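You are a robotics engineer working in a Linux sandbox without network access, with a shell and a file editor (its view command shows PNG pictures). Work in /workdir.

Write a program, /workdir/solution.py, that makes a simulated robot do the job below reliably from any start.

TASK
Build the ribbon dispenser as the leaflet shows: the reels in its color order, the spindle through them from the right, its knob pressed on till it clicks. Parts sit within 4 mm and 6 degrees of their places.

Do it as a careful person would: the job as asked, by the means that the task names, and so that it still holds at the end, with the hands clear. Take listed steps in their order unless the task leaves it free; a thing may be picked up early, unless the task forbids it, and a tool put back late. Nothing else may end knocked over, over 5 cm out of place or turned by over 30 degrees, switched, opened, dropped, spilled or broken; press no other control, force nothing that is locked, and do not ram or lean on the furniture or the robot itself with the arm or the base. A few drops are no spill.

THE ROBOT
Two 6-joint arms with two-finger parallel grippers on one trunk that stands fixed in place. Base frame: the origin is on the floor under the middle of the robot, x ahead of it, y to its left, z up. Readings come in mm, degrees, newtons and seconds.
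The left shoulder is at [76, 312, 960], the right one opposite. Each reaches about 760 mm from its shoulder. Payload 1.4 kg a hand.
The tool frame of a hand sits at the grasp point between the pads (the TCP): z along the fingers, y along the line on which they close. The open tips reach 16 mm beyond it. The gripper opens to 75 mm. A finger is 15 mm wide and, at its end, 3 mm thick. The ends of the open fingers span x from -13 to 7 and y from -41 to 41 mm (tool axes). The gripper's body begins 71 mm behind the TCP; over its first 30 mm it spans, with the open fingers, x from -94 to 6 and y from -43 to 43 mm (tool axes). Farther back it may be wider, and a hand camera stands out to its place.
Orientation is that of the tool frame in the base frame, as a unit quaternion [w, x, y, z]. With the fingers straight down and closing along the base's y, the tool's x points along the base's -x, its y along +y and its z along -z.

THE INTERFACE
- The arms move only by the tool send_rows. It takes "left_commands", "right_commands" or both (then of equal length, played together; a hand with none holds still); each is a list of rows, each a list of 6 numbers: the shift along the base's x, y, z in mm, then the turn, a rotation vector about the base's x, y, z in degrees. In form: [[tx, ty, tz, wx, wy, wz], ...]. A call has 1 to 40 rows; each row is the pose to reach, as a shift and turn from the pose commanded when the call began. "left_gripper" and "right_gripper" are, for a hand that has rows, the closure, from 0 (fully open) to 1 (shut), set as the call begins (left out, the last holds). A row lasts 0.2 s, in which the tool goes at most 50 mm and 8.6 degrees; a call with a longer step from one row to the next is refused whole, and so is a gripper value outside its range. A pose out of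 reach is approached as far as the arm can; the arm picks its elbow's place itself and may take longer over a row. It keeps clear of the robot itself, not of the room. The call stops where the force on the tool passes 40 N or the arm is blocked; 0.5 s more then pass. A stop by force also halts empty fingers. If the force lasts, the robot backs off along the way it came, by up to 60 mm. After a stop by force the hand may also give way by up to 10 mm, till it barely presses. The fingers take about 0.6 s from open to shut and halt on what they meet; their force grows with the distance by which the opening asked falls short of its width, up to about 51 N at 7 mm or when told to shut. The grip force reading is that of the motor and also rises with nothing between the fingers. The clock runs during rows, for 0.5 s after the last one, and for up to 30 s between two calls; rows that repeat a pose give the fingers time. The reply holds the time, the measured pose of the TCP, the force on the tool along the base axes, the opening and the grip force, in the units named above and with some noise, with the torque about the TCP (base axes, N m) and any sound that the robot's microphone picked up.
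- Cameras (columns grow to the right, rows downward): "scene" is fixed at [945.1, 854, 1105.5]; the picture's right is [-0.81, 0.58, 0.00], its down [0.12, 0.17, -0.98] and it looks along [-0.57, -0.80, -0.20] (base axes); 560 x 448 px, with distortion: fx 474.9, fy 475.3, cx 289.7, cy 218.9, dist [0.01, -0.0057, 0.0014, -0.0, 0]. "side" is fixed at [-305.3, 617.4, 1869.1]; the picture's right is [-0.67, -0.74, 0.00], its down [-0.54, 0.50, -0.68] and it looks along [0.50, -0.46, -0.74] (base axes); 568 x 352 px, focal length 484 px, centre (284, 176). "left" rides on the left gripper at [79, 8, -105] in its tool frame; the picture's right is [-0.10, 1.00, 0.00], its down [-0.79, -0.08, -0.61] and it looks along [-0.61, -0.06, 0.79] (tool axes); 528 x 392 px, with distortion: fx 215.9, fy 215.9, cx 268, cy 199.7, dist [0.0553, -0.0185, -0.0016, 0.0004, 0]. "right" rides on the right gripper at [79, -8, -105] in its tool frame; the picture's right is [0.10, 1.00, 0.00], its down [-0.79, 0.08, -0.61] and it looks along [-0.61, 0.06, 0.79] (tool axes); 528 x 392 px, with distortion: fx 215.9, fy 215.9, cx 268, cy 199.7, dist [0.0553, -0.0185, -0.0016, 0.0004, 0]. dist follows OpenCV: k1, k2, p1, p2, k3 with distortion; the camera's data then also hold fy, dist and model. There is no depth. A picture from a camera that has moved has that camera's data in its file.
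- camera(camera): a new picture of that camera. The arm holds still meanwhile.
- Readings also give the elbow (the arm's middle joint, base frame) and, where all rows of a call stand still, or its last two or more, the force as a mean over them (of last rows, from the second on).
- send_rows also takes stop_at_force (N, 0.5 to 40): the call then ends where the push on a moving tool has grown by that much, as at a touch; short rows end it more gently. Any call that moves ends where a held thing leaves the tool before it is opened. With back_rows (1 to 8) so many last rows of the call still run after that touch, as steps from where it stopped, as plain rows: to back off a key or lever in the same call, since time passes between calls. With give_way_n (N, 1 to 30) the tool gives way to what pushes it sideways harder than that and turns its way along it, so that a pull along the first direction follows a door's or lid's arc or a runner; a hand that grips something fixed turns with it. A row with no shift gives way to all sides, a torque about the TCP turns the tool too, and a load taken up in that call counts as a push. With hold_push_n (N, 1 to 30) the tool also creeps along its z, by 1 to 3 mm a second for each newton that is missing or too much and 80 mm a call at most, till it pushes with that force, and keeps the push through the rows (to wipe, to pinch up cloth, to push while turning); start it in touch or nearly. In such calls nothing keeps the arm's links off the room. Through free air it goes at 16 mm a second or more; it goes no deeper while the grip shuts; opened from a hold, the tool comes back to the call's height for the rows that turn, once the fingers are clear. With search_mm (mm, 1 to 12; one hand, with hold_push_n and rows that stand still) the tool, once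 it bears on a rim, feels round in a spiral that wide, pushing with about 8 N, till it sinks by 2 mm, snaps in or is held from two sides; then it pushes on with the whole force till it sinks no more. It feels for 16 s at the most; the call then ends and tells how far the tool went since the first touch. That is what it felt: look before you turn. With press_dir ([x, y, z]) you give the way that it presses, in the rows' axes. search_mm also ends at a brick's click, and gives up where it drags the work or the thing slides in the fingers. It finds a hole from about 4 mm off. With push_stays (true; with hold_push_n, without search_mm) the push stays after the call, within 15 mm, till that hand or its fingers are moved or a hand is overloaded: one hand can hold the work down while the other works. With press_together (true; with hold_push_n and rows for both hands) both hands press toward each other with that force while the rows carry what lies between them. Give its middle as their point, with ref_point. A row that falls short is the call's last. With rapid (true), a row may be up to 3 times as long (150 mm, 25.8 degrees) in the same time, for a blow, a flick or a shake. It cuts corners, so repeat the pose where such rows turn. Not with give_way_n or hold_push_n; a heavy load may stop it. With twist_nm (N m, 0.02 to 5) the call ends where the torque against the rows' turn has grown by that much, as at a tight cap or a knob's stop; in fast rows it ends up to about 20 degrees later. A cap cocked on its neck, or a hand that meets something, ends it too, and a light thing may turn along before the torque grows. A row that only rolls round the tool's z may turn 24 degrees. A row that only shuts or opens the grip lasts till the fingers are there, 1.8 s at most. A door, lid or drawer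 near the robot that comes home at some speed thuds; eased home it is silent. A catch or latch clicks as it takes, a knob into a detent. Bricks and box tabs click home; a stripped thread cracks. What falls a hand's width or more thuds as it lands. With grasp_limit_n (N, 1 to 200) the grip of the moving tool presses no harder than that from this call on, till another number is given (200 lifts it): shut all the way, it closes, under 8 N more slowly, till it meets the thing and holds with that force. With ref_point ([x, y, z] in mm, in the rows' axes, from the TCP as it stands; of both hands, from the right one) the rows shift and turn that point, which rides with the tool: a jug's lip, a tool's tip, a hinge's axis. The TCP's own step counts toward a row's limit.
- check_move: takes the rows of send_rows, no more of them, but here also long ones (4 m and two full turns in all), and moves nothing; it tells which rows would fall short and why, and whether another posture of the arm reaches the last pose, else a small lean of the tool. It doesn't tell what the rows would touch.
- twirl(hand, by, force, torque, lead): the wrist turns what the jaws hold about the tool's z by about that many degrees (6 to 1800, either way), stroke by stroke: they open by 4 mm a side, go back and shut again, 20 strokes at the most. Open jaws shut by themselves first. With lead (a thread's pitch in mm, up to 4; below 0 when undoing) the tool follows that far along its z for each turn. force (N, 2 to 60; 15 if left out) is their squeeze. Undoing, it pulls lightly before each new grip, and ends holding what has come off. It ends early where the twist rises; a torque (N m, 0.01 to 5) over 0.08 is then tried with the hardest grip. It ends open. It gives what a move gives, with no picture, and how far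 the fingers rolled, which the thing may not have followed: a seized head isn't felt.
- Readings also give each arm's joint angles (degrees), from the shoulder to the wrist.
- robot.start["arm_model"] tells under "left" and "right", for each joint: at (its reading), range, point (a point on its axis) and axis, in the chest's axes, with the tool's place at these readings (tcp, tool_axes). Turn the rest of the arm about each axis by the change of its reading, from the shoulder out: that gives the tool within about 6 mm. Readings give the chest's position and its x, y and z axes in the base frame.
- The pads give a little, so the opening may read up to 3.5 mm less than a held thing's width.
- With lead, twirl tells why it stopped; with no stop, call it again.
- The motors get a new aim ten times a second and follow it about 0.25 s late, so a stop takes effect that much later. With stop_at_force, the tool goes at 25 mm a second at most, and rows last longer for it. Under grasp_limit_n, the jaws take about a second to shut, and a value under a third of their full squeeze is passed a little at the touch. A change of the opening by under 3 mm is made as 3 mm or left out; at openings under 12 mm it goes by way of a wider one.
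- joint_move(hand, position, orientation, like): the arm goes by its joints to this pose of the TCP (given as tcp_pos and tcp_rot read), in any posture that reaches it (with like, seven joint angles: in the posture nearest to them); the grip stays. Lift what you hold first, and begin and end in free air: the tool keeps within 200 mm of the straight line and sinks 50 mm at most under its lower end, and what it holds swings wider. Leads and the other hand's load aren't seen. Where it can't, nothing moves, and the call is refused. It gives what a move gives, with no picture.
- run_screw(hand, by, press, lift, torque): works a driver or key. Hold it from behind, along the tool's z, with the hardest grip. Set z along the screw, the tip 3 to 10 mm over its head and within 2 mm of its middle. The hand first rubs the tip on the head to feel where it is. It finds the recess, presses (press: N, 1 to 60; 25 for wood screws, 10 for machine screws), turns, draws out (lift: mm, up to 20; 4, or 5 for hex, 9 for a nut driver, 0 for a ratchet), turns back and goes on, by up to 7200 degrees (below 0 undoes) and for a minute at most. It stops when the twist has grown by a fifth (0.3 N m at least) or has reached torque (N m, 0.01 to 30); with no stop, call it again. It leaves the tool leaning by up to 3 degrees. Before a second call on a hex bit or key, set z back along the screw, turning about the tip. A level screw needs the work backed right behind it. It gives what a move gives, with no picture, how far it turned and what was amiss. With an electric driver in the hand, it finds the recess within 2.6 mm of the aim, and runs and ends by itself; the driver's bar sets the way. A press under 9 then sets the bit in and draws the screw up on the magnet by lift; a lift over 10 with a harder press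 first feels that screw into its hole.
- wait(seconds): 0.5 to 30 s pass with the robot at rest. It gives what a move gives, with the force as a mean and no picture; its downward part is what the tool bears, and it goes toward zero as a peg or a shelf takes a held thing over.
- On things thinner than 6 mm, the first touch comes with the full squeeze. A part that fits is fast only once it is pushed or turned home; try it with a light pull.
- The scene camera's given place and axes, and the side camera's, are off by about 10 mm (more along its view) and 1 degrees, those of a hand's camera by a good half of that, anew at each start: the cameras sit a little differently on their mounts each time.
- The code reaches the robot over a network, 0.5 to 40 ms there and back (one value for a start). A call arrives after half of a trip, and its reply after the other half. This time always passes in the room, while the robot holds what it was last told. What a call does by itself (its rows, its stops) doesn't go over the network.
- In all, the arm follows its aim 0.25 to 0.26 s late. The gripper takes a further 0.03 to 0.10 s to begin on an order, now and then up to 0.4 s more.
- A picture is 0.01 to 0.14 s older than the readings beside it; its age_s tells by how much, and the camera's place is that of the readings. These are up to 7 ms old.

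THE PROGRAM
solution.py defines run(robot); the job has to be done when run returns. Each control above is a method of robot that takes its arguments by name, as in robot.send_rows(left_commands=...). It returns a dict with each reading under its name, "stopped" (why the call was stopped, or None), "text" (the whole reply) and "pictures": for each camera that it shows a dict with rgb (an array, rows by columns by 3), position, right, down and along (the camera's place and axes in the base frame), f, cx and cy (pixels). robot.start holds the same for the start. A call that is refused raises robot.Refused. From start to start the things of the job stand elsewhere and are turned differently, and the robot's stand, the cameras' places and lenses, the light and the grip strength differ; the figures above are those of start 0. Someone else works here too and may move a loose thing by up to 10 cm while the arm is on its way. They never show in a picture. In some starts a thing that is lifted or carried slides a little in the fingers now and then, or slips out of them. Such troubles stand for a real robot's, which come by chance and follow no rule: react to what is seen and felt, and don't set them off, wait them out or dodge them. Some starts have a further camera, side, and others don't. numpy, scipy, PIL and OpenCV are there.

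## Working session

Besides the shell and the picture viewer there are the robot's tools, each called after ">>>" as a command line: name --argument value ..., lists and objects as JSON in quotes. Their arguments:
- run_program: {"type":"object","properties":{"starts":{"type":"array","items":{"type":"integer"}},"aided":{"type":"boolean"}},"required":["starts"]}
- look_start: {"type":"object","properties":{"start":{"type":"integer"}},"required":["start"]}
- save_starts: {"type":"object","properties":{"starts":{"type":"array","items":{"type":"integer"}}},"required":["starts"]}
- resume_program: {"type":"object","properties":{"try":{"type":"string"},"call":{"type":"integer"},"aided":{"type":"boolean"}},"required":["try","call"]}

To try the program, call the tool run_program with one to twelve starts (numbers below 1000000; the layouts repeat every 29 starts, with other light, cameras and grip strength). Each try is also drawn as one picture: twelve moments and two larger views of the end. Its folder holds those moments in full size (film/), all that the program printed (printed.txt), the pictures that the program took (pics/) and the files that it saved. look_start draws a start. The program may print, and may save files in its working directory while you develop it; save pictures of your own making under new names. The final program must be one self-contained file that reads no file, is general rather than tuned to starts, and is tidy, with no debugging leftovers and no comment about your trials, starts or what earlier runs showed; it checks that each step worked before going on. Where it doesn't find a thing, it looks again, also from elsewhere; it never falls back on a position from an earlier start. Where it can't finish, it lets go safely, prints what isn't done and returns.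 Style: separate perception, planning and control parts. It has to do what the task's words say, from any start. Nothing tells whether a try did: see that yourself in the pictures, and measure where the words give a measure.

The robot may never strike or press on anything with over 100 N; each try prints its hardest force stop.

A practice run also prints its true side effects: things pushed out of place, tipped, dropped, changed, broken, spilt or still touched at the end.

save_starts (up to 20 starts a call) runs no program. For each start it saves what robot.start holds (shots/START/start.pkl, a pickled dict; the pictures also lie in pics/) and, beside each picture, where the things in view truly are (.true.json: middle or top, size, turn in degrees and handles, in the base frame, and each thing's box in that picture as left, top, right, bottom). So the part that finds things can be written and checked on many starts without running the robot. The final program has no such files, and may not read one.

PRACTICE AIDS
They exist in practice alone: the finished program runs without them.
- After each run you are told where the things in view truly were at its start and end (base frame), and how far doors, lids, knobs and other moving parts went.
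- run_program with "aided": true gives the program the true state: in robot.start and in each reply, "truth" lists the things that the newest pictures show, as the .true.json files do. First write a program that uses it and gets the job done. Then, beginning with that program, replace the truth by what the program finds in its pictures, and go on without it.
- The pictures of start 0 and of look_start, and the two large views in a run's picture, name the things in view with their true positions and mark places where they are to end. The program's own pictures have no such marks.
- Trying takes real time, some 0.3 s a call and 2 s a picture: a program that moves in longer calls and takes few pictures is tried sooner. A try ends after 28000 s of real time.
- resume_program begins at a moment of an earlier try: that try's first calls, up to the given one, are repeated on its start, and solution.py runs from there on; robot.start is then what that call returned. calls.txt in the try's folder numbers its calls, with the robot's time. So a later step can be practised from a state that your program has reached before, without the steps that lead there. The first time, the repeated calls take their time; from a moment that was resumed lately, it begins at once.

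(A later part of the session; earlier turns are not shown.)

```bash
cd /workdir; cat src/d_picture.py src/e_fitting.py src/f_calibration.py
```

```text
# ======================================================================================
# Perception: pictures, and where their camera stands over the board
#
# The board frame has its origin in the middle of the cutting mat's face, x away from the
# robot, y to its left and z up. The mat's grid gives each picture's true pose in it.
# ======================================================================================

GRID = 20.0
GRID_HALF = np.array([140.0, 400.0])
BOLD_LINE = (2, 0)
MAT_HALF = np.array([154.0, 414.0])
SQUARES = np.arange(-15, 16)

# Logarithms of red and of blue over green, less those of the mat, which takes out the light's and the camera's cast.
HUES = (("mat", 0, 0), ("grey", 0.39, 0.11), ("wood", 0.6, -0.24), ("wood", 0.78, -0.48), ("brown", 0.61, -0.04),
        ("red", 1.3, 0.15), ("red", 1.05, 0.03), ("yellow", 0.55, -0.8), ("yellow", 0.45, -0.62), ("blue", -0.03, 0.56),
        ("pink", 0.72, 0.3), ("green", -0.16, -0.25), ("green", -0.33, -0.34))
USUAL_MAT = (76, 109, 90)

# How well a thing of one colour (row) explains a pixel of another (column).
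AFFINITY = 2 * np.eye(len(COLOURS)) - 1
AFFINITY[:, COLOURS.index("dull")] = 0
for _thing, _pixel, _value in (("wood", "brown", 0.6), ("brown", "wood", 0.3), ("brown", "dull", 0.3), ("grey", "dull", 0.5)):
    AFFINITY[COLOURS.index(_thing), COLOURS.index(_pixel)] = _value


class Picture:
    """An image with its lens, the pose that the robot reads for it and its pose over the board."""

    def __init__(self, data):
        self.rgb = np.asarray(data["rgb"])
        self.height, self.width = self.rgb.shape[:2]
        u, _, v = np.linalg.svd(np.array([data["right"], data["down"], data["along"]], float).T)
        self.read_pose = pose(data["position"], u @ v)
        self.K = np.array([[data["f"], 0, data["cx"]], [0, data.get("fy", data["f"]), data["cy"]], [0, 0, 1]], float)
        self.dist = np.array(data.get("dist", np.zeros(5)), float)
        self.pose = None
        self.located, self.spread = False, None
        self.hands = []
        self.smooth = cv2.GaussianBlur(self.rgb.astype(np.float32), (0, 0), 0.6)
        smooth = np.log(cv2.GaussianBlur(self.rgb.astype(np.float32), (0, 0), 1.2) + 4)
        over_red, over_blue = smooth[..., 1] - smooth[..., 0], smooth[..., 1] - smooth[..., 2]
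        self.mat = (over_red > 0.17) & (over_blue > -0.1) & (over_blue < 0.2 + 0.3 * over_red)
        smooth = np.log(cv2.GaussianBlur(self.rgb.astype(np.float32), (0, 0), 0.8) + 6)
        smooth -= np.median(smooth[self.mat], 0) if self.mat.sum() > 5000 else np.log(USUAL_MAT)
        red, blue, light = smooth[..., 0] - smooth[..., 1], smooth[..., 2] - smooth[..., 1], smooth.mean(2)
        nearest = np.argmin([(red - r) ** 2 + (blue - b) ** 2 + (name == "brown") * (light > 0.25) for name, r, b in HUES], 0)
        self.colours = np.array([COLOURS.index(name) for name, _, _ in HUES], np.uint8)[nearest]
        dull = (self.colours == COLOURS.index("grey")) & (light < 0.1) | (self.colours == COLOURS.index("mat")) & (light < -0.9)
        self.colours[dull] = COLOURS.index("dull")

    def pixels(self, points):
        """Where points given in the camera's own frame fall in the image."""
        z = np.maximum(points[..., 2], 1e-3)
        x, y = points[..., 0] / z, points[..., 1] / z
        k1, k2, p1, p2, k3 = self.dist
        r = np.minimum(x * x + y * y, 3.0)
        gain = 1 + r * (k1 + r * (k2 + r * k3))
        u = x * gain + 2 * p1 * x * y + p2 * (r + 2 * x * x)
        v = y * gain + p1 * (r + 2 * y * y) + 2 * p2 * x * y
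        return np.stack([self.K[0, 0] * u + self.K[0, 2], self.K[1, 1] * v + self.K[1, 2]], -1)

    def project(self, points):
        return self.pixels(apply(inverse(self.pose), points))

    def rays(self, uv):
        """Unit rays through pixels, in the camera's own frame."""
        uv = np.asarray(uv, float)
        if uv.size == 0:
            return np.zeros((0, 3))
        flat = cv2.undistortPointsIter(uv.reshape(-1, 1, 2), self.K, self.dist, None, None, (3, 12, 1e-6))
        return unit(np.concatenate([flat.reshape(uv.shape), np.ones(uv.shape[:-1] + (1,))], -1))

    def on_plane(self, uv, z=0.0):
        d = self.rays(uv) @ self.pose[:3, :3].T
        return self.pose[:3, 3] + d * ((z - self.pose[2, 3]) / np.minimum(d[..., 2], -1e-3))[..., None]

    def inside(self, uv, margin=2):
        u, v = uv[..., 0], uv[..., 1]
        return (u >= margin) & (u <= self.width - 1 - margin) & (v >= margin) & (v <= self.height - 1 - margin)

    def lookup(self, image, uv):
        u = np.clip(np.rint(uv[..., 0]), 0, self.width - 1).astype(int)
        return image[np.clip(np.rint(uv[..., 1]), 0, self.height - 1).astype(int), u]

    def covered(self, things):
        """Which pixels show one of these things, or nearly so."""
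        mask = np.zeros((self.height, self.width), np.uint8)
        for shape, T in things:
            for corners in shape.pieces:
                local = apply(inverse(self.pose) @ T, corners)
                local = local[(local[:, 2] > 10) & (norm(local[:, :2]) < 3 * local[:, 2])]
                if len(local) > 2:
                    cv2.fillConvexPoly(mask, cv2.convexHull(np.rint(self.pixels(local)).astype(np.int32)), 1)
        return cv2.dilate(mask, np.ones((3, 3), np.uint8)) > 0

    def sample(self, image, uv):
        """Bilinear samples of an image at a 2-D array of pixels."""
        uv = np.clip(uv, -1e4, 1e4).astype(np.float32)
        return cv2.remap(image, uv[..., 0], uv[..., 1], cv2.INTER_LINEAR, borderMode=cv2.BORDER_REPLICATE)


class GridLines:
    """The points of a picture that lie on the mat's grid lines, and the camera pose that explains them."""

    def __init__(self, picture):
        self.picture = picture
        mask = cv2.erode(picture.mat.astype(np.uint8), np.ones((5, 5), np.uint8)) > 0
        mask[:3] = mask[-3:] = mask[:, :3] = mask[:, -3:] = False
        grey = np.log(picture.rgb.astype(np.float32).mean(2) + 12)
        gx, gy, xx, yy, xy = (gaussian_filter(grey, 1.0, order=o) for o in ((0, 1), (1, 0), (0, 2), (2, 0), (1, 1)))
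        bend = (xx + yy) / 2 - np.hypot((xx - yy) / 2, xy)
        across = 0.5 * np.arctan2(-2 * gaussian_filter(xy, 1.2), -gaussian_filter(xx - yy, 1.2))
        nx, ny = np.cos(across), np.sin(across)
        offset = -(gx * nx + gy * ny) / np.minimum(bend, -1e-6)
        noise = 1.48 * np.median(np.abs(xy[mask])) if mask.any() else 1.0
        keep = mask & (bend < -3 * noise) & (abs(offset * nx) <= 0.55) & (abs(offset * ny) <= 0.55)
        _, labels, stats, _ = cv2.connectedComponentsWithStats(keep.astype(np.uint8))
        keep &= stats[labels, cv2.CC_STAT_AREA] >= 4
        v, u = np.nonzero(keep)
        uv, normal = np.c_[u + (offset * nx)[keep], v + (offset * ny)[keep]], np.c_[nx[keep], ny[keep]]
        self.strength = -bend[keep]
        self.ray = picture.rays(uv)
        self.beside = picture.rays(uv + normal)
        self.plane = unit(np.cross(self.ray, picture.rays(uv + normal[:, ::-1] * [-1, 1])))

    def _sorted(self, T, every=1):
        """Points sharp enough to use: index, the coordinate that their line fixes, and mm per pixel."""
        R = T[:3, :3]
        d, e, m = self.ray[::every] @ R.T, self.beside[::every] @ R.T, abs(self.plane[::every] @ R.T)
        axis = (m[:, 0] < m[:, 1]).astype(int)
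        rows = np.arange(len(d))
        step = e[rows, axis] / np.minimum(e[:, 2], -1e-3) - d[rows, axis] / np.minimum(d[:, 2], -1e-3)
        coarse = np.maximum(abs(step) * T[2, 3], 0.05)
        use = (d[:, 2] < -0.15) & (m[rows, 1 - axis] < 0.3) & (coarse < 3.5)
        return rows[use] * every, axis[use], coarse[use]

    def refine(self, T, tolerances, every=1):
        """Pulls the pose onto the nearest lines. Gives it with the number and share of points that fit and its spread."""
        index, axis, coarse = self._sorted(T, every)
        if len(index) < 60:
            return T, 0, 0.0, np.full(6, 99.0)
        rows = np.arange(len(index))
        for tolerance in tolerances:
            d = self.ray[index] @ T[:3, :3].T
            reach = d * (T[2, 3] / -np.minimum(d[:, 2], -0.05))[:, None]
            place = (T[:3, 3] + reach)[rows, axis]
            miss = (place - GRID * np.round(place / GRID)) / coarse
            slope = np.eye(3)[axis]
            slope[:, 2] = -d[rows, axis] / np.minimum(d[:, 2], -0.05)
            J = np.c_[slope, np.radians(np.cross(reach, slope))] / coarse[:, None]
            weight = 1 / (1 + (miss / tolerance) ** 2) ** 2
            H = J.T @ (J * weight[:, None]) + np.eye(6) * 0.01
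            T = nudged(T, -np.linalg.solve(H, J.T @ (weight * miss)))
        fits = abs(miss) < 0.8
        return T, int(fits.sum()) * every, float(fits.mean()), 0.35 * np.sqrt(np.diag(np.linalg.inv(H)))

    def lock(self, T, lean):
        """Searches leans and heights round the pose for the one under which the lines come out evenly spaced."""
        index, axis, coarse = self._sorted(T)
        if len(index) < 150:
            return []
        near = np.argsort(coarse)[:max(150, int(0.6 * len(index)))]
        near = near[::max(1, len(near) // 500)]
        index, axis = index[near], axis[near]
        rows = np.arange(len(index))
        heights = T[2, 3] + np.arange(-8 * lean, 8 * lean, 1.5)
        found = []
        for a in np.arange(-lean, lean + 0.1, 1.5):
            for b in np.arange(-lean, lean + 0.1, 1.5):
                R = rot([a, b, 0]) @ T[:3, :3]
                m = self.plane[index] @ R.T
                R = rot(-EZ * np.degrees(np.angle(np.sum(np.exp(4j * np.arctan2(m[:, 1], m[:, 0]))))) / 4) @ R
                d = self.ray[index] @ R.T
                waves = np.exp(2j * np.pi / GRID * heights[:, None] * (d[rows, axis] / -np.minimum(d[:, 2], -0.05)))
                sums = np.stack([waves[:, axis == k].sum(1) for k in (0, 1)], 1)
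                best = np.argmax(abs(sums).sum(1))
                xy = -np.angle(sums[best]) * GRID / (2 * np.pi)
                xy += GRID * np.round((T[:2, 3] - xy) / GRID)
                found.append((abs(sums[best]).sum(), pose([*xy, heights[best]], R)))
        found.sort(key=lambda f: -f[0])
        return [f[1] for f in found[:6]]

    def square_costs(self, T):
        """How ill the mat's rim and bold lines fit if a pose that fits the grid is shifted by SQUARES along x or y."""
        picture = self.picture
        index, axis, coarse = self._sorted(T)
        d = self.ray[index] @ T[:3, :3].T
        place = (T[:3, 3] + d * (T[2, 3] / -d[:, 2])[:, None])[:, :2]
        v, u = np.mgrid[2:picture.height:4, 2:picture.width:4].reshape(2, -1)
        d = picture.rays(np.c_[u, v]) @ T[:3, :3].T
        steep = d[:, 2] < -0.28
        floor = (T[:3, 3] + d[steep] * (T[2, 3] / -d[steep, 2:]))[:, :2]
        green = floor[cv2.erode(picture.mat.astype(np.uint8), np.ones((5, 5), np.uint8))[v, u][steep] > 0]
        costs = []
        for k in (0, 1):
            mine = (axis == k) & (coarse < 2.2)
            line = np.round(place[mine, k] / GRID).astype(int)
            strength = np.log(self.strength[index][mine])
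            strength = strength - (np.median(strength) if len(strength) else 0)
            bold = [strength[line % 5 == r].sum() / ((line % 5 == r).sum() + 30) for r in range(5)]
            costs.append([150 * np.mean(abs(green[:, k] + s * GRID) > MAT_HALF[k] + 2)
                          + 150 * np.mean(abs(place[:, k] + s * GRID) > GRID_HALF[k] + 3)
                          - 15 * bold[(BOLD_LINE[k] - s) % 5] for s in SQUARES])
        return np.array(costs)


def on_nearest_square(T, guess):
    """Of the poses whole squares from T, which fit the grid as well, the one nearest the guess."""
    return shifted(T, GRID * np.round((origin(guess) - origin(T)) / GRID) * [1, 1, 0])


def locate(picture, guess, lean=3.0):
    """Sets the picture's pose over the board from the grid, or to the guess where it shows too little of that."""
    lines = GridLines(picture)
    tight = (1.0, 0.7, 0.6, 0.5, 0.5)
    T, count, share, spread = lines.refine(guess, (4, 3, 2, 1.5, 1.2) + tight)
    if share < 0.7 and lean:
        tries = [lines.refine(start, (2, 2, 1.5, 1.2) + tight, every=3) for start in lines.lock(guess, lean)]
        if tries:
            T, count, share, spread = lines.refine(max(tries, key=lambda t: t[2])[0], tight)
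    picture.located = count >= 250 and share >= 0.6 and max(spread[:3]) < 0.8
    picture.pose = on_nearest_square(T, guess) if picture.located else guess
    picture.spread, picture.grid_fit = spread, (count, share)
    return lines
def in_sight(picture, points, others):
    """Which points of the board frame the picture shows, with the hands and other things in the way."""
    local = apply(inverse(picture.pose), points)
    shown = (local[:, 2] > 20) & (norm(local[:, :2]) < 1.7 * local[:, 2]) & picture.inside(picture.pixels(local), 4)
    for shape, T in list(others) + picture.hands:
        if shown.any():
            back = inverse(T)
            shown[shown] = ~shape.hides(apply(back, origin(picture.pose)), apply(back, points[shown]), 1.5)
    return shown


class EdgeSearch:
    """The lines that a shape should show in a picture, and the picture's edges found across each of them."""

    STEP = 0.5

    def __init__(self, picture, shape, T, others, reach):
        rows = shape.outline(apply(inverse(T), origin(picture.pose)))
        rows = rows[in_sight(picture, apply(T, shape.edge[rows]), others)]
        points = apply(T, shape.edge[rows])
        self.uv = picture.project(points)
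        gradient = np.stack([picture.project(points + 0.1 * axis) - self.uv for axis in np.eye(3)], -1) * 10
        tangent = (gradient @ (shape.tangent[rows] @ T[:3, :3].T)[:, :, None])[..., 0]
        self.weight = np.minimum(norm(tangent) * shape.length[rows] / 3, 1)
        tangent = unit(tangent)
        self.across = tangent[:, ::-1] * [1, -1]
        slope = (self.across[:, None] @ gradient)[:, 0]
        self.jacobian = np.c_[slope, np.radians(np.cross(points - origin(T), slope))]
        steps = np.arange(-reach - 1.5, reach + 1.6, self.STEP)
        self.offset = self.strength = np.zeros((0, len(steps) - 4))
        if len(rows):
            self._find_edges(picture, steps, tangent)

    def _find_edges(self, picture, steps, tangent):
        line = self.uv[:, None] + steps[:, None] * self.across[:, None]
        profile = sum(picture.sample(picture.smooth, line + k * tangent[:, None]) for k in (-1.2, 0, 1.2)) / 3
        change = norm(profile[:, 2:] - profile[:, :-2])
        before, at, after = change[:, :-2], change[:, 1:-1], change[:, 2:]
        peak = (at > before) & (at >= after)
        self.offset = steps[2:-2] + peak * self.STEP * (after - before) / (2 * np.maximum(2 * at - before - after, 1e-6))
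        contrast = at / (norm(profile[:, 2:-2]) + 40)
        self.strength = peak * contrast ** 2 / (contrast ** 2 + 0.08 ** 2)

    def pull(self, step, blur):
        """For the shape moved by a small step: how surely each line point has an edge near it, and how far off that is."""
        miss = self.offset - (self.jacobian @ step)[:, None]
        vote = self.strength * np.exp(-0.5 * (miss / blur) ** 2)
        total = vote.sum(1)
        return self.weight * total / (total + 0.15), (vote * miss).sum(1) / np.maximum(total, 1e-9)


def stiffness(spread, axes=np.eye(3)):
    """The information matrix of a pose known to these spreads along and about the given axes."""
    both = np.kron(np.eye(2), axes[:3, :3])
    return both @ np.diag(1 / np.square(np.asarray(spread, float))) @ both.T


class Fit:
    """A shape's pose as the edges in some pictures give it, from a start near it and a prior belief."""

    # The points of one edge err alike, so each counts for less than a measurement of its own.
    TRUST = 0.3

    def __init__(self, shape, start, pictures, others, prior, blurs=(3, 2, 1.2, 0.7)):
        self.pose = start
        for blur in blurs:
            searches = [EdgeSearch(picture, shape, self.pose, others, np.ceil(2 * blur + 1)) for picture in pictures]
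            J = np.vstack([search.jacobian for search in searches])
            step, away, trust = np.zeros(6), difference(self.pose, start), self.TRUST / max(blur, 1)
            for _ in range(6):
                weight, miss = np.hstack([search.pull(step, blur) for search in searches])
                information = trust * J.T @ (J * weight[:, None]) + prior
                step += np.linalg.solve(information, trust * J.T @ (weight * miss) - prior @ (away + step))
            self.pose = nudged(self.pose, step)
        self.support = weight.sum() / max(sum(search.weight.sum() for search in searches), 1)
        self.spread = np.sqrt(np.diag(np.linalg.inv(information)))


def nominal_mount(side):
    """A hand camera's pose in its tool frame, as the robot's data sheet has it."""
    return pose([79.4, 7.6 * side, -105], frame([-0.6095, -0.0598 * side, 0.7905], [-0.7868, -0.0772 * side, -0.6124]))


# A picture with the arm's joint readings, and the way that each joint last moved.
Sight = namedtuple("Sight", "q way picture")


class ArmModel:
    """Where an arm's camera and fingers truly are over the board for its joint readings, learnt from located pictures.

    The unknowns are the robot's stand, the camera's mount, and each joint's offset, sag under weight and play.
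    """

    PRIOR = np.array([[300, 300, 60, 1, 1, 3], [5, 5, 8, 0.7, 0.7, 0.7], [2, 2, 2, 4, 2, 2], [0.5] * 6, [0.2] * 6], float)
    NOISE = np.repeat([0.4, 0.1], 3)
    ANY_SQUARE = np.array([1e3, 1e3, 0, 0, 0, 0])

    def __init__(self, side):
        self.side, self.first_stand = side, pose([-490, 40, -749])
        self.values = np.zeros((5, 6))
        self.samples = []
        self.local = (np.zeros(6), np.zeros(6))
        self._derive()

    def _derive(self):
        self.stand = nudged(np.eye(4), self.values[0]) @ self.first_stand
        self.mount = nominal_mount(self.side) @ nudged(np.eye(4), self.values[1])

    def _joint_error(self, q, way):
        return self.values[2] + self.values[3] * weight_torques(self.side, q) + self.values[4] * way

    def _near_error(self, q, way):
        """The joints' error, with what the newest picture left unexplained for postures near its own."""
        at, rest = self.local
        return self._joint_error(q, way) + rest * np.exp(-((q - at) ** 2).sum(-1, keepdims=True) / 800)

    def frames(self, q, way=0):
        """The true frames of the joints and, last, of the tool."""
        return self.stand @ chain(self.side, q + self._near_error(q, way))

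    def camera(self, q, way):
        return self.frames(q, way)[6] @ self.mount

    def joints_for(self, tool, way=0):
        """The readings at which the tool truly has these poses."""
        true = joints_for(self.side, inverse(self.stand) @ tool)[0]
        return true - self._near_error(true - self._joint_error(true, way), way)

    def room(self, tool):
        """By how many degrees the joints stay within their range at these poses, both truly and as they read."""
        true, room = joints_for(self.side, inverse(self.stand) @ tool)
        return np.minimum(room, joint_room(true - self._joint_error(np.array([0, 20, 110, 0, 90, 0.0]), 0)))

    def _jacobian(self, q, way):
        frames = self.stand @ chain(self.side, q + self._joint_error(q, way))
        camera = frames[:, 6] @ self.mount
        at, own = origin(camera)[:, None], np.swapaxes(camera[:, :3, :3], 1, 2)
        joints = twist(*joint_lines(self.side, frames), at)
        board = np.broadcast_to(np.eye(3), own.shape)
        columns = [np.concatenate([board, 0 * board], -1), twist(0 * at, board, at), np.concatenate([own, 0 * own], -1),
                   twist(at, own, at + 0 * own), joints, joints * weight_torques(self.side, q)[..., None], joints * way[..., None]]
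        return camera, np.swapaxes(np.concatenate(columns, 1), 1, 2)

    def _sample(self, sight, doubt=0):
        return sight.q, sight.way, sight.picture.pose, np.hypot(self.NOISE, 3 * sight.picture.spread) + doubt

    def _refit(self):
        q, way, seen, noise = map(np.array, zip(*self.samples))
        prior = 1 / self.PRIOR.ravel()
        for round_ in range(4):
            camera, J = self._jacobian(q, way)
            miss = difference(seen, camera) / noise
            trust = (1 + (miss ** 2).mean(1) / 9 * (round_ > 1)) ** -0.5
            A = np.vstack([(J * (trust[:, None] / noise)[..., None]).reshape(-1, 30), np.diag(prior)])
            b = np.r_[(miss * trust[:, None]).ravel(), -prior * self.values.ravel()]
            self.values = self.values + np.linalg.lstsq(A, b, rcond=None)[0].reshape(5, 6)
            self._derive()

    def calibrate(self, sights):
        """Learns the arm from its first pictures: from their lean and height, then from their squares, one by one.

        Gives the costs of the whole squares by which the board may still be miscounted.
        """
        grids = {}
        for k, sight in 2 * list(enumerate(sights)):
            if k not in grids:
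                lines = locate(sight.picture, self.camera(sight.q, sight.way), 7.5 if len(grids) < 3 else 3.0)
                if sight.picture.located:
                    grids[k] = lines
                    self.samples.append(self._sample(sight, self.ANY_SQUARE))
                    self._refit()
        for row, k in enumerate(grids):
            sights[k].picture.pose = on_nearest_square(sights[k].picture.pose, self.camera(sights[k].q, sights[k].way))
            self.samples[row] = self._sample(sights[k])
            self._refit()
        return sum(np.minimum(lines.square_costs(lines.picture.pose), 60) for lines in grids.values())

    def shift_board(self, shift):
        self.first_stand = shifted(self.first_stand, shift)
        self.samples = [(q, way, shifted(camera, shift), noise) for q, way, camera, noise in self.samples]
        self._refit()

    def learn(self, sight):
        """Refines the model by a located picture, and makes it agree with that one as far as it is sharp."""
        self.samples = [s for s in self.samples if abs(s[0] - sight.q).max() > 2 or abs(s[1] - sight.way).max() > 0.5]
        self.samples = self.samples[-120:] + [self._sample(sight)]
        self._refit()
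        true = joints_for(self.side, inverse(self.stand) @ sight.picture.pose @ inverse(self.mount))[0]
        self.local = (sight.q, true - sight.q - self._joint_error(sight.q, sight.way))


def agree_on_squares(models, costs):
    """The shifts of the two arms' boards that fit the mat's rim and bold lines best and put both on one trunk."""
    apart = np.subtract(*(apply(model.stand, [60, 0, 960]) for model in models))
    shifts = np.zeros((2, 3))
    for axis in (0, 1):
        total = costs[0][axis][:, None] + costs[1][axis] + ((apart[axis] + GRID * (SQUARES[:, None] - SQUARES)) / 10) ** 2
        shifts[:, axis] = GRID * SQUARES[list(np.unravel_index(np.argmin(total), total.shape))]
    return shifts
```

```bash
cd /workdir; cat src/g_search.py src/g_watch.py src/h_planning.py
```

```text
def agreement(shape, T, pictures, others):
    """How well the pictures' colours agree with a shape at a pose (-1 to 1), and how much of it they show."""
    points, normals = apply(T, shape.skin - 0.8 * shape.normal), shape.normal @ T[:3, :3].T
    total = seen = 0
    for picture in pictures:
        facing = (unit(origin(picture.pose) - points) * normals).sum(1)
        rows = np.flatnonzero(facing > 0.25)
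        rows = rows[in_sight(picture, points[rows] + 2.5 * normals[rows], others)]
        total += facing[rows] @ AFFINITY[shape.colour[rows], picture.lookup(picture.colours, picture.project(points[rows]))]
        seen += facing[rows].sum()
    return total / max(seen, 1), seen / len(points)


class Search:
    """Looks for one kind of part among the pixels that no known thing explains, in whatever pose it lies."""

    FIELD = np.mgrid[-200:320:7, -520:480:7, 0:1].reshape(3, -1).T.astype(float)
    LEVELS = (-3, 8, 18, 35, 55)
    RIM = [(Shape([(box(x, y, [TABLE_TOP, 0]), "wood")], skin_step=60), np.eye(4)) for s in (1, -1) for x, y in
           [([154 * s, 160 * s], [y, y + 120]) for y in range(-420, 420, 120)] + [([x, x + 80], [414 * s, 420 * s]) for x in range(-160, 160, 80)]]

    def __init__(self, kind, pictures, known):
        self.kind, self.pictures, self.known = kind, pictures, known
        self.random = np.random.default_rng(len(pictures))
        shape = kind.shape
        main, rest = np.flatnonzero(shape.colour == kind.colour), np.flatnonzero(shape.colour != kind.colour)
        self.rows = np.r_[self.random.permutation(main)[:70], self.random.permutation(rest)[:50]]
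        self.layer = (shape.colour[self.rows] != kind.colour).astype(int)
        self.marked = shape.skin[main]
        self.evidence = [self._evidence(picture) for picture in pictures]

    def _evidence(self, picture):
        """What each pixel says for the part's colour and for grey. Known things and wide areas of one colour say nothing."""
        free = ~picture.covered(self.known + picture.hands + self.RIM)
        layers = []
        for colour, size in ((self.kind.colour, norm(self.marked.std(0))), (COLOURS.index("grey"), 15)):
            says = (AFFINITY[colour][picture.colours] * free).astype(np.float32)
            around = cv2.blur(cv2.blur((says > 0).astype(np.float32), (int(3 * size),) * 2), (int(3 * size),) * 2)
            layers.append(np.where(says > 0, says * np.clip(2 - 2.5 * around, 0, 1), says))
        return np.dstack(layers + [free.astype(np.float32)])

    def _shown(self, k, points):
        """The evidence of one picture at points of the board frame, and whether it has any."""
        picture = self.pictures[k]
        local = apply(inverse(picture.pose), points)
        uv = picture.pixels(local)
        inside = picture.inside(uv) & (norm(local[..., :2]) < 1.7 * local[..., 2]) & (local[..., 2] < 600)
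        return picture.lookup(self.evidence[k], uv) * inside[..., None]

    def seeds(self):
        """Points of space that have the part's colour in most of the pictures that show them."""
        points = np.vstack([self.FIELD + z * EZ for z in self.LEVELS])
        points = points[(LEAFLET.distance(points) > 0) & ((points[:, 2] < 20) | (abs(points[:, :2]) < MAT_HALF).all(1))]
        evidence = sum(self._shown(k, points) for k in range(len(self.pictures)))
        share = evidence[:, 0] / (evidence[:, 2] + 1.5)
        best = np.argsort(-share)[:1500]
        return points[best[share[best] > max(0.1, 0.4 * share.max())]]

    def scores(self, poses):
        shape = self.kind.shape
        points = apply(poses, (shape.skin - 0.8 * shape.normal)[self.rows])
        normals = shape.normal[self.rows] @ np.swapaxes(poses[:, :3, :3], 1, 2)
        total = np.zeros(len(poses))
        for k, picture in enumerate(self.pictures):
            rows = np.flatnonzero(self._shown(k, points[:, ::20])[..., 2].any(1))
            says = self._shown(k, points[rows])[:, np.arange(len(self.rows)), self.layer]
            total[rows] += (np.maximum((unit(origin(picture.pose) - points[rows]) * normals[rows]).sum(-1), 0) * says).sum(1)
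        floor = np.where((abs(points[..., :2]) < MAT_HALF + 6).all(-1), 0, TABLE_TOP)
        lowest = (points[..., 2] - floor).min(1)
        unlikely = np.clip(np.maximum(-lowest - 1, (lowest - 3) / 20) / 10, 0, 0.5) + (LEAFLET.distance(origin(poses)) < -10)
        return total - abs(total) * unlikely

    def guesses(self, seeds, count=2500):
        random, rests = self.random, self.kind.rests
        poses = turn(EZ, random.uniform(0, 360, count)) @ rests[random.integers(len(rests), size=count)]
        loose = random.random((count, 1)) < 0.3
        poses = nudged(poses, random.normal(size=(count, 6)) * [0, 0, 0, 15, 15, 0] * loose)
        marks = apply(poses, self.marked[random.integers(len(self.marked), size=(count, 1))])[:, 0]
        return shifted(poses, (seeds[random.integers(len(seeds), size=count)] - marks) * np.where(loose, 1, [1, 1, 0]))

    def candidates(self):
        """A few unlike poses that explain the colours best."""
        seeds = self.seeds()
        if not len(seeds):
            return []
        poses = self.guesses(seeds)
        scores = self.scores(poses)
        poses = self._unlike(poses[np.argsort(-scores)[:400]], 24, 0.4)
        lever = 60 / self.kind.shape.radius
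        for size in (7, 5, 4, 3.5, 3, 2, 1.5, 1):
            steps = self.random.normal(size=(len(poses), 30, 6)) * size * [1, 1, 0.5, lever, lever, lever]
            steps *= self.random.random(steps.shape) < 0.6
            steps[:, 0] = 0
            if size == 4:
                steps = np.outer(np.arange(0, 360, 3), np.r_[0 * EZ, EZ]) + 0 * steps[:, :1]
            tries = nudged(poses[:, None], steps)
            scores = self.scores(tries.reshape(-1, 4, 4)).reshape(len(poses), -1)
            poses = tries[np.arange(len(poses)), scores.argmax(1)][np.argsort(-scores.max(1))][:4 + int(4 * size)]
        return self._unlike(poses, 4, 0.3)

    def _unlike(self, poses, count, share):
        shape, kept = self.kind.shape, []
        for T in poses:
            if len(kept) < count and all(apart(self.kind, T, other) > share * min(shape.radius, 40) for other in kept):
                kept.append(T)
        return np.array(kept)

    def best(self):
        """The pose that colours and edges both bear out best, or None."""
        found = []
        for T in self.candidates():
            pictures = nearest_pictures(self.pictures, self.kind.shape, T, self.known)
            found += findings(self.kind, T, pictures, self.known) if pictures else []
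        if not found:
            return None
        best = most_likely(found)
        for step in np.vstack([np.eye(3), -np.eye(3)]) * 5:
            found += findings(self.kind, best.pose @ pose(step), best.pictures, self.known, (2, 1.2, 0.7))
        best = most_likely(found)
        return facing(self.kind, best.pose, self.pictures, self.known) if best.sure else None


class Finding:
    """A part's fit under one belief, and how well the pictures bear it out. A likelier belief gets a head start."""

    def __init__(self, kind, T, pictures, others, prior, head_start=0.0, blurs=(3, 2, 1.2, 0.7)):
        fit = Fit(kind.shape, T, pictures, others, prior, blurs)
        self.pose, self.pictures, self.support = fit.pose, pictures, fit.support
        self.colours, self.seen = agreement(kind.shape, fit.pose, pictures, others)
        self.worth = (self.colours + 2 * self.support) * self.seen ** 0.1 + head_start
        self.sure = self.colours > 0.2 and self.support > 0.35 and self.seen > 0.05


def most_likely(found):
    return max(found, key=lambda finding: finding.worth)


def unmoved(kind, axes=np.eye(3), scale=1):
    """The belief that a part is within a millimetre of where it was."""
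    return stiffness(np.repeat([1, 57 / kind.shape.radius], 3) * scale, axes)


def findings(kind, T, pictures, others, blurs=(3, 2, 1.2, 0.7)):
    """Fits of a part that no hand holds: in any pose near T, and resting level."""
    free = Finding(kind, T, pictures, others, stiffness([5, 5, 2, 5, 5, 8]), 0, blurs)
    level = [Finding(kind, rest, pictures, others, stiffness([5, 5, 0.05, 0.05, 0.05, 8]), 0.15, blurs) for rest in rests_near(kind, free.pose)]
    return level if kind is BASE_KIND and level else level + [free]


def hole_contrast(T, pictures, others, depth, radius):
    """How much darker the middle of a face across a part's z is than a ring round it; None if no picture shows it."""
    normal = T[:3, 2] * np.sign(depth)
    middle, ring = (apply(T, circle(r, depth, 8)) for r in (1.2, radius))
    contrasts = []
    for picture in pictures:
        if unit(origin(picture.pose) - middle[0]) @ normal > 0.35 and in_sight(picture, middle + 3 * normal, others).all():
            dark, light = (np.median(picture.sample(picture.smooth, picture.project(points)[None]).mean(2)) + 5 for points in (middle, ring))
            contrasts.append(np.log(light / dark))
    return np.median(contrasts) if contrasts else None


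def facing(kind, T, pictures, others):
    """Of two poses with nearly the same outline, the right one: by the knob's hole, and as the posts stand in their holders."""
    if kind is KNOB_KIND:
        pictures = nearest_pictures(pictures, KNOB, T, others)
        ends = [hole_contrast(T, pictures, others, depth, 7.5) for depth in (-10, 10)]
        votes = [0 if contrast is None else contrast - 0.15 for contrast in ends]
        return T @ turn(EX, 180) if votes[1] > votes[0] else T
    if kind is POST_KIND and T[2, 2] > 0.7 and T[1, 1] < 0:
        return T @ turn(EZ, 180)
    return T


def apart(kind, A, B):
    """How far the farthest corner of a part lies from where it would at the other pose."""
    corners = kind.shape.corners[::1 + len(kind.shape.corners) // 24]
    return norm(apply(kind.nearest(A, B), corners) - apply(B, corners)).max()


def nearest_pictures(pictures, shape, T, others, count=5):
    """The pictures that show a thing largest."""
    points = apply(T, shape.skin[::1 + len(shape.skin) // 20])
    worth = np.array([in_sight(p, points, others).mean() / norm(origin(p.pose) - points.mean(0)) ** 2 for p in pictures])
    return [pictures[k] for k in np.argsort(-worth)[:count] if worth[k] > 0]


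def rests_near(kind, T):
    """The poses near T in which a part would rest level on the mat or on the table beside it."""
    floor = 0 if (abs(apply(T, kind.shape.middle)[:2]) < MAT_HALF + 8).all() else TABLE_TOP
    rests = []
    for rest in kind.rests:
        alike = T @ kind.symmetries
        up = (alike[:, :3, :3] @ rest[2, :3])[np.argmax(alike[:, 2, :3] @ rest[2, :3])]
        if kind.round:
            axis = T[:3, 2] * [1, 1, 0] if abs(rest[2, 2]) < 0.5 else 0 * EZ
            level = turn_onto(T[:3, 2], unit(axis) + EZ * rest[2, 2] * (1 if axis.any() else np.sign(T[2, 2] * rest[2, 2])))
        else:
            level = turn_onto(up, EZ)
        lever = kind.shape.radius * (0.4 if kind is KNOB_KIND else 1)
        if np.radians(norm(rotvec(level))) * lever < 14 and abs(T[2, 3] - rest[2, 3] - floor) < 6:
            rests.append(pose([*T[:2, 3], rest[2, 3] + floor], level @ T[:3, :3]))
    return rests
class Watch:
    """Takes pictures, and keeps what is known of the arms and of the kit in step with them."""

    def __init__(self, rig, kit):
        self.rig, self.kit = rig, kit

    def calibrate(self, sights):
        """Finds the board and each arm's errors from the first sights, a list for each arm."""
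        models = [arm.model for arm in self.rig.arms]
        costs = [model.calibrate(own) for model, own in zip(models, sights)]
        if min(len(model.samples) for model in models) < 3:
            raise GiveUp("the mat's grid is not found")
        for model, own, shift in zip(models, sights, agree_on_squares(models, costs)):
            model.shift_board(shift)
            for q, way, picture in own:
                picture.pose = shifted(picture.pose, shift) if picture.located else model.camera(q, way)
                picture.hands = hand_shapes(picture.pose @ inverse(model.mount), 75, False)

    def look(self, arm):
        sight = self.rig.sight(arm)
        picture, other = sight.picture, self.rig.other(arm)
        locate(picture, arm.model.camera(sight.q, sight.way))
        if picture.located:
            arm.model.learn(sight)
        picture.hands = hand_shapes(arm.tool(), arm.opening, False) + [body[:2] for body in arm_bodies(other, other.q, other.opening)]
        return picture

    def search(self, part, pictures):
        """Looks for a part that no hand holds anywhere in the pictures; tells whether it is found."""
        T = Search(part.kind, pictures, self.kit.things(part)).best()
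        if T is not None:
            self.kit.put(part, T if part.lies is None or part is not self.kit.base else part.kind.nearest(T, part.lies))
        return T is not None

    def follow(self, part, pictures):
        """Brings a part's pose up to date, in the hand if it is held; tells whether it is still about where it was."""
        kind, T, others = part.kind, part.pose, self.kit.things(part)
        if part.holder:
            tool = part.holder.tool()
            found = [Finding(kind, T, pictures, others, unmoved(kind, tool, [1, 0.7, 1, 0.7, 1, 0.7]), 0.1),
                     Finding(kind, T, pictures, others, stiffness([4, 1.5, 4, 3, 8, 3], tool))]
        else:
            found = findings(kind, T, pictures, others)
            found += [Finding(kind, T, pictures, others, unmoved(kind), 0.1)] * (part is not self.kit.base)
        best = most_likely(found)
        if best.sure and part.holder:
            part.in_hand = inverse(tool) @ kind.nearest(best.pose, T)
        elif best.sure:
            self.kit.put(part, kind.nearest(best.pose, T))
        return best.sure
# ======================================================================================
# Planning: keeping clear, routes, viewpoints, and how each part gets to its seat
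# ======================================================================================

# A shape to keep clear of, with an extra margin for what is not known about it.
Obstacle = namedtuple("Obstacle", "shape pose margin")

BENCH = [Obstacle(Shape([(corners, "grey")], skin_step=400), np.eye(4), margin) for corners, margin in (
    (box([-160, 160], [-420, 420], [-60, 0]), 0), (box([-215, 900], [-900, 900], [-90, TABLE_TOP]), 0),
    (box([0, 500], [460, 900], [TABLE_TOP, 90]), 5), (box([230, 600], [-900, -480], [TABLE_TOP, 15]), 0))] + [Obstacle(LEAFLET, np.eye(4), 3)]
TRUNK = Shape([(box([-200, 140], [-400, 400], [780, 860]), "grey")]
              + [(lathe((35, 860), (35, 1000), count=8) + [60, 300 * side, 0], "grey") for side in (1, -1)], skin_step=200)
FAR = 30.0


def aimed(place, yaw=0, tilt=0, roll=0):
    """A tool pose with the fingers down, tilted away from the robot, swung round by yaw and rolled about the fingers."""
    return shifted(turn(EZ, yaw) @ turn(EY, -tilt) @ turn(EZ, roll) @ turn(EY, 180), place)


def backed(tool, distance):
    return tool @ pose(-distance * EZ)


def hand_bodies(tool, opening):
    """The shapes of a hand; what lies farther from the fingertips is less sure to be where it is meant to be."""
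    return [Obstacle(shape, T, 0 if shape in FINGERS.values() else 6) for shape, T in hand_shapes(tool, opening)]


def arm_bodies(arm, q, opening, load=None, as_read=False):
    """The shapes of an arm at one set of joint angles or at many, with a part in its hand.

    as_read places them as the robot's own guard against its other arm does: by the readings, in its base frame.
    """
    frames = chain(arm.side, q) if as_read else arm.model.frames(q)
    tool = frames[..., 6, :, :]
    links = [Obstacle(WRIST_LINK, frames[..., 3, :, :], 6), Obstacle(FOREARM_LINK, frames[..., 2, :, :], 6)]
    return hand_bodies(tool, opening) + links + ([Obstacle(load.shape, tool @ load.in_hand, 0)] if load else [])


def clearance(bodies, obstacles):
    """For bodies that each have a stack of poses: how far they keep from the obstacles at each, up to about FAR."""
    count = len(bodies[0].pose)
    gaps = np.full(count, FAR)
    middles = np.array([apply(body.pose, [body.shape.middle])[:, 0] for body in bodies])
    reach = np.array([body.shape.radius + body.margin for body in bodies])[:, None]
    for shape, T, margin in obstacles if count else ():
        back = inverse(T)
        least = shape.distance(apply(back, middles), 400.0) - reach - margin
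        for k in np.flatnonzero((least < gaps).any(1)):
            rows = np.flatnonzero((least[k] < gaps) & (gaps > -4))
            if len(rows):
                margins = margin + bodies[k].margin
                distances = shape.distance(apply(back @ bodies[k].pose[rows], bodies[k].shape.cloud), FAR + margins)
                gaps[rows] = np.minimum(gaps[rows], distances.min(1) - margins)
    return gaps


def shortfall(value, least, wanted):
    """A cost that is nothing from the wanted value up, grows below it, and is endless under the least."""
    return np.where(value < least, np.inf, 3 * np.clip((wanted - value) / (wanted - least), 0, 1) ** 2)


class Planner:
    """Plans moves for the rig's arms among the things of the kit."""

    def __init__(self, rig, kit):
        self.rig, self.kit = rig, kit
        self.random = np.random.default_rng(0)

    def obstacles(self, arm, *without):
        """What an arm has to keep clear of, but for the other arm and some parts. Seated reels give a little."""
        parts = [part for part in [self.kit.base] + self.kit.parts if part.lies is not None and not part.holder and part not in without]
        return ([Obstacle(part.shape, part.lies, -3 if part.seated and part in self.kit.reels else 0) for part in parts]
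                + [Obstacle(shape, np.eye(4), 0) for shape in FIXTURES] + BENCH + [Obstacle(TRUNK, arm.model.stand, 14)])

    def other_arm(self, arm, margin=6, later=(), as_read=False):
        """The other arm's shapes as it stands, and at joint angles that it will have later."""
        other = self.rig.other(arm)
        return [body._replace(margin=body.margin + margin) for q in [other.q, *later]
                for body in arm_bodies(other, q, other.opening, None if as_read else other.load, as_read)]

    def gauge(self, arm, margin=6, later=()):
        """A function that gives the arm's clearance from everything for a stack of joint angles."""
        obstacles, guarded = self.obstacles(arm) + self.other_arm(arm, margin, later), self.other_arm(arm, margin, later, True)
        near = origin(chain(-arm.side, self.rig.other(arm).q)[6])

        def gaps(q):
            result = clearance(arm_bodies(arm, q, arm.opening, arm.load), obstacles)
            rows = (norm(origin(chain(arm.side, q)[:, 6]) - near) > 90) & (result > -4)
            result[rows] = np.minimum(result[rows], clearance(arm_bodies(arm, q[rows], arm.opening, as_read=True), guarded))
            return result
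        return gaps

    def rest(self, arm):
        """Joint angles at which an arm is out of the way."""
        return joints_for(arm.side, aimed([300, 380 * arm.side, 1020], 0, 15))[0]

    def _leg_is_clear(self, arm, start, end, gaps, ends):
        """Whether a straight line in joint space keeps clear; near the route's ends it needs no more room than they have."""
        tools = chain(arm.side, np.linspace(start, end, 5))[:, 6]
        count = int(max(norm(np.diff(origin(tools), axis=0)).sum() / 14, abs(end - start).max() / 4)) + 2
        q = np.linspace(start, end, count)
        places = origin(arm.model.frames(q)[:, 6])
        return (gaps(q) >= np.min([np.minimum(gap - 1 + 0.1 * norm(places - place), 16) for place, gap in ends], 0)).all()

    def route(self, arm, goal):
        """Corners in joint space of a clear way to the goal, or None."""
        gaps, both = self.gauge(arm), np.array([arm.q, goal])
        tools = arm.model.frames(both)[:, 6]
        ends = list(zip(origin(tools), gaps(both)))
        if ends[1][1] < -2:
            return None

        def beside(k):
            poses = np.array([shifted(backed(tools[k], back), up * EZ) for back, up in ((0, 40), (40, 20), (0, 90), (60, 80), (30, 160))])
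            return [[]] + [[q] for q in arm.model.joints_for(poses)[arm.model.room(poses) > 2]]

        middles = both.mean(0) + self.random.normal(size=(25, 6)) * [20, 20, 20, 30, 25, 40]
        middles = [[q] for q in np.vstack([self.rest(arm), middles]) if joint_room(q) > 5]
        ways = [first + middle + last + [goal] for first in beside(0) for last in beside(1) for middle in [[]] + middles]
        ways.sort(key=lambda way: abs(np.diff([arm.q] + way, axis=0) * [3, 3, 3, 1, 1, 0.5]).max(1).sum() + 15 * len(way))
        known = {}
        for way in ways:
            legs = [(a.tobytes() + b.tobytes(), a, b) for a, b in zip([arm.q] + way, way)]
            if all(known.get(key, True) for key, _, _ in legs) and len(known) < 250:
                for key, a, b in legs:
                    if key not in known:
                        known[key] = self._leg_is_clear(arm, a, b, gaps, ends)
                    if not known[key]:
                        break
                else:
                    return way
        return None

    def viewpoints(self, arm, points, hiding, beside=(), downward=40, later=()):
        """Joint angles, best first, from which an arm's camera sees these points near and from another side than the eyes beside."""
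        middle = points.mean(0)
        size = norm(points - middle).max()
        azimuth, height, distance = np.radians(np.mgrid[0:360:15, 15:80:12, 0:3].reshape(3, -1))
        distance = max(185, 2.2 * size) + np.degrees(distance) * 55
        outward = np.c_[np.cos(azimuth) * np.cos(height), np.sin(azimuth) * np.cos(height), np.sin(height)]
        eyes = middle + outward * distance[:, None]
        offs = np.array([turn(EZ, roll) @ turn(EY, aside) @ turn(EX, -off) for roll in (0, -35, 35) for aside in (0, -18, 18) for off in (17, 26)])
        tools = pose(eyes, frame(-outward, EZ))[:, None] @ offs @ inverse(arm.model.mount)
        room = arm.model.room(tools)
        cost = shortfall(room, 4, 12) / 6 + np.log(distance / 185)[:, None] * 2 + ((np.degrees(height) - downward) / 35)[:, None] ** 2
        cost += np.linspace(0, 0.2, len(offs))
        gaps = self.gauge(arm, 20, later)
        for shape, T, margin in self.obstacles(arm) + self.other_arm(arm, 20, later):
            cost[shape.distance(apply(inverse(T), eyes), 100.0) < 45 + margin] = np.inf
        for k in np.flatnonzero(np.isfinite(cost).any(1)):
            hidden = np.zeros(len(points), bool)
            for shape, T in hiding:
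                hidden |= shape.hides(apply(inverse(T), eyes[k]), apply(inverse(T), points), 2)
            alike = max([1 - np.sin(np.radians(angle_between(outward[k], eye - middle))) for eye in beside], default=0)
            cost[k] += 4 * hidden.mean() + 2.5 * alike + 0.1 * np.argsort(np.argsort(cost[k]))
        order = np.argsort(cost, axis=None)[:min(np.isfinite(cost).sum(), 2400)]
        for first in range(0, len(order), 60):
            q = arm.model.joints_for(tools.reshape(-1, 4, 4)[order[first:first + 60]])
            yield from q[gaps(q) > 14]
```

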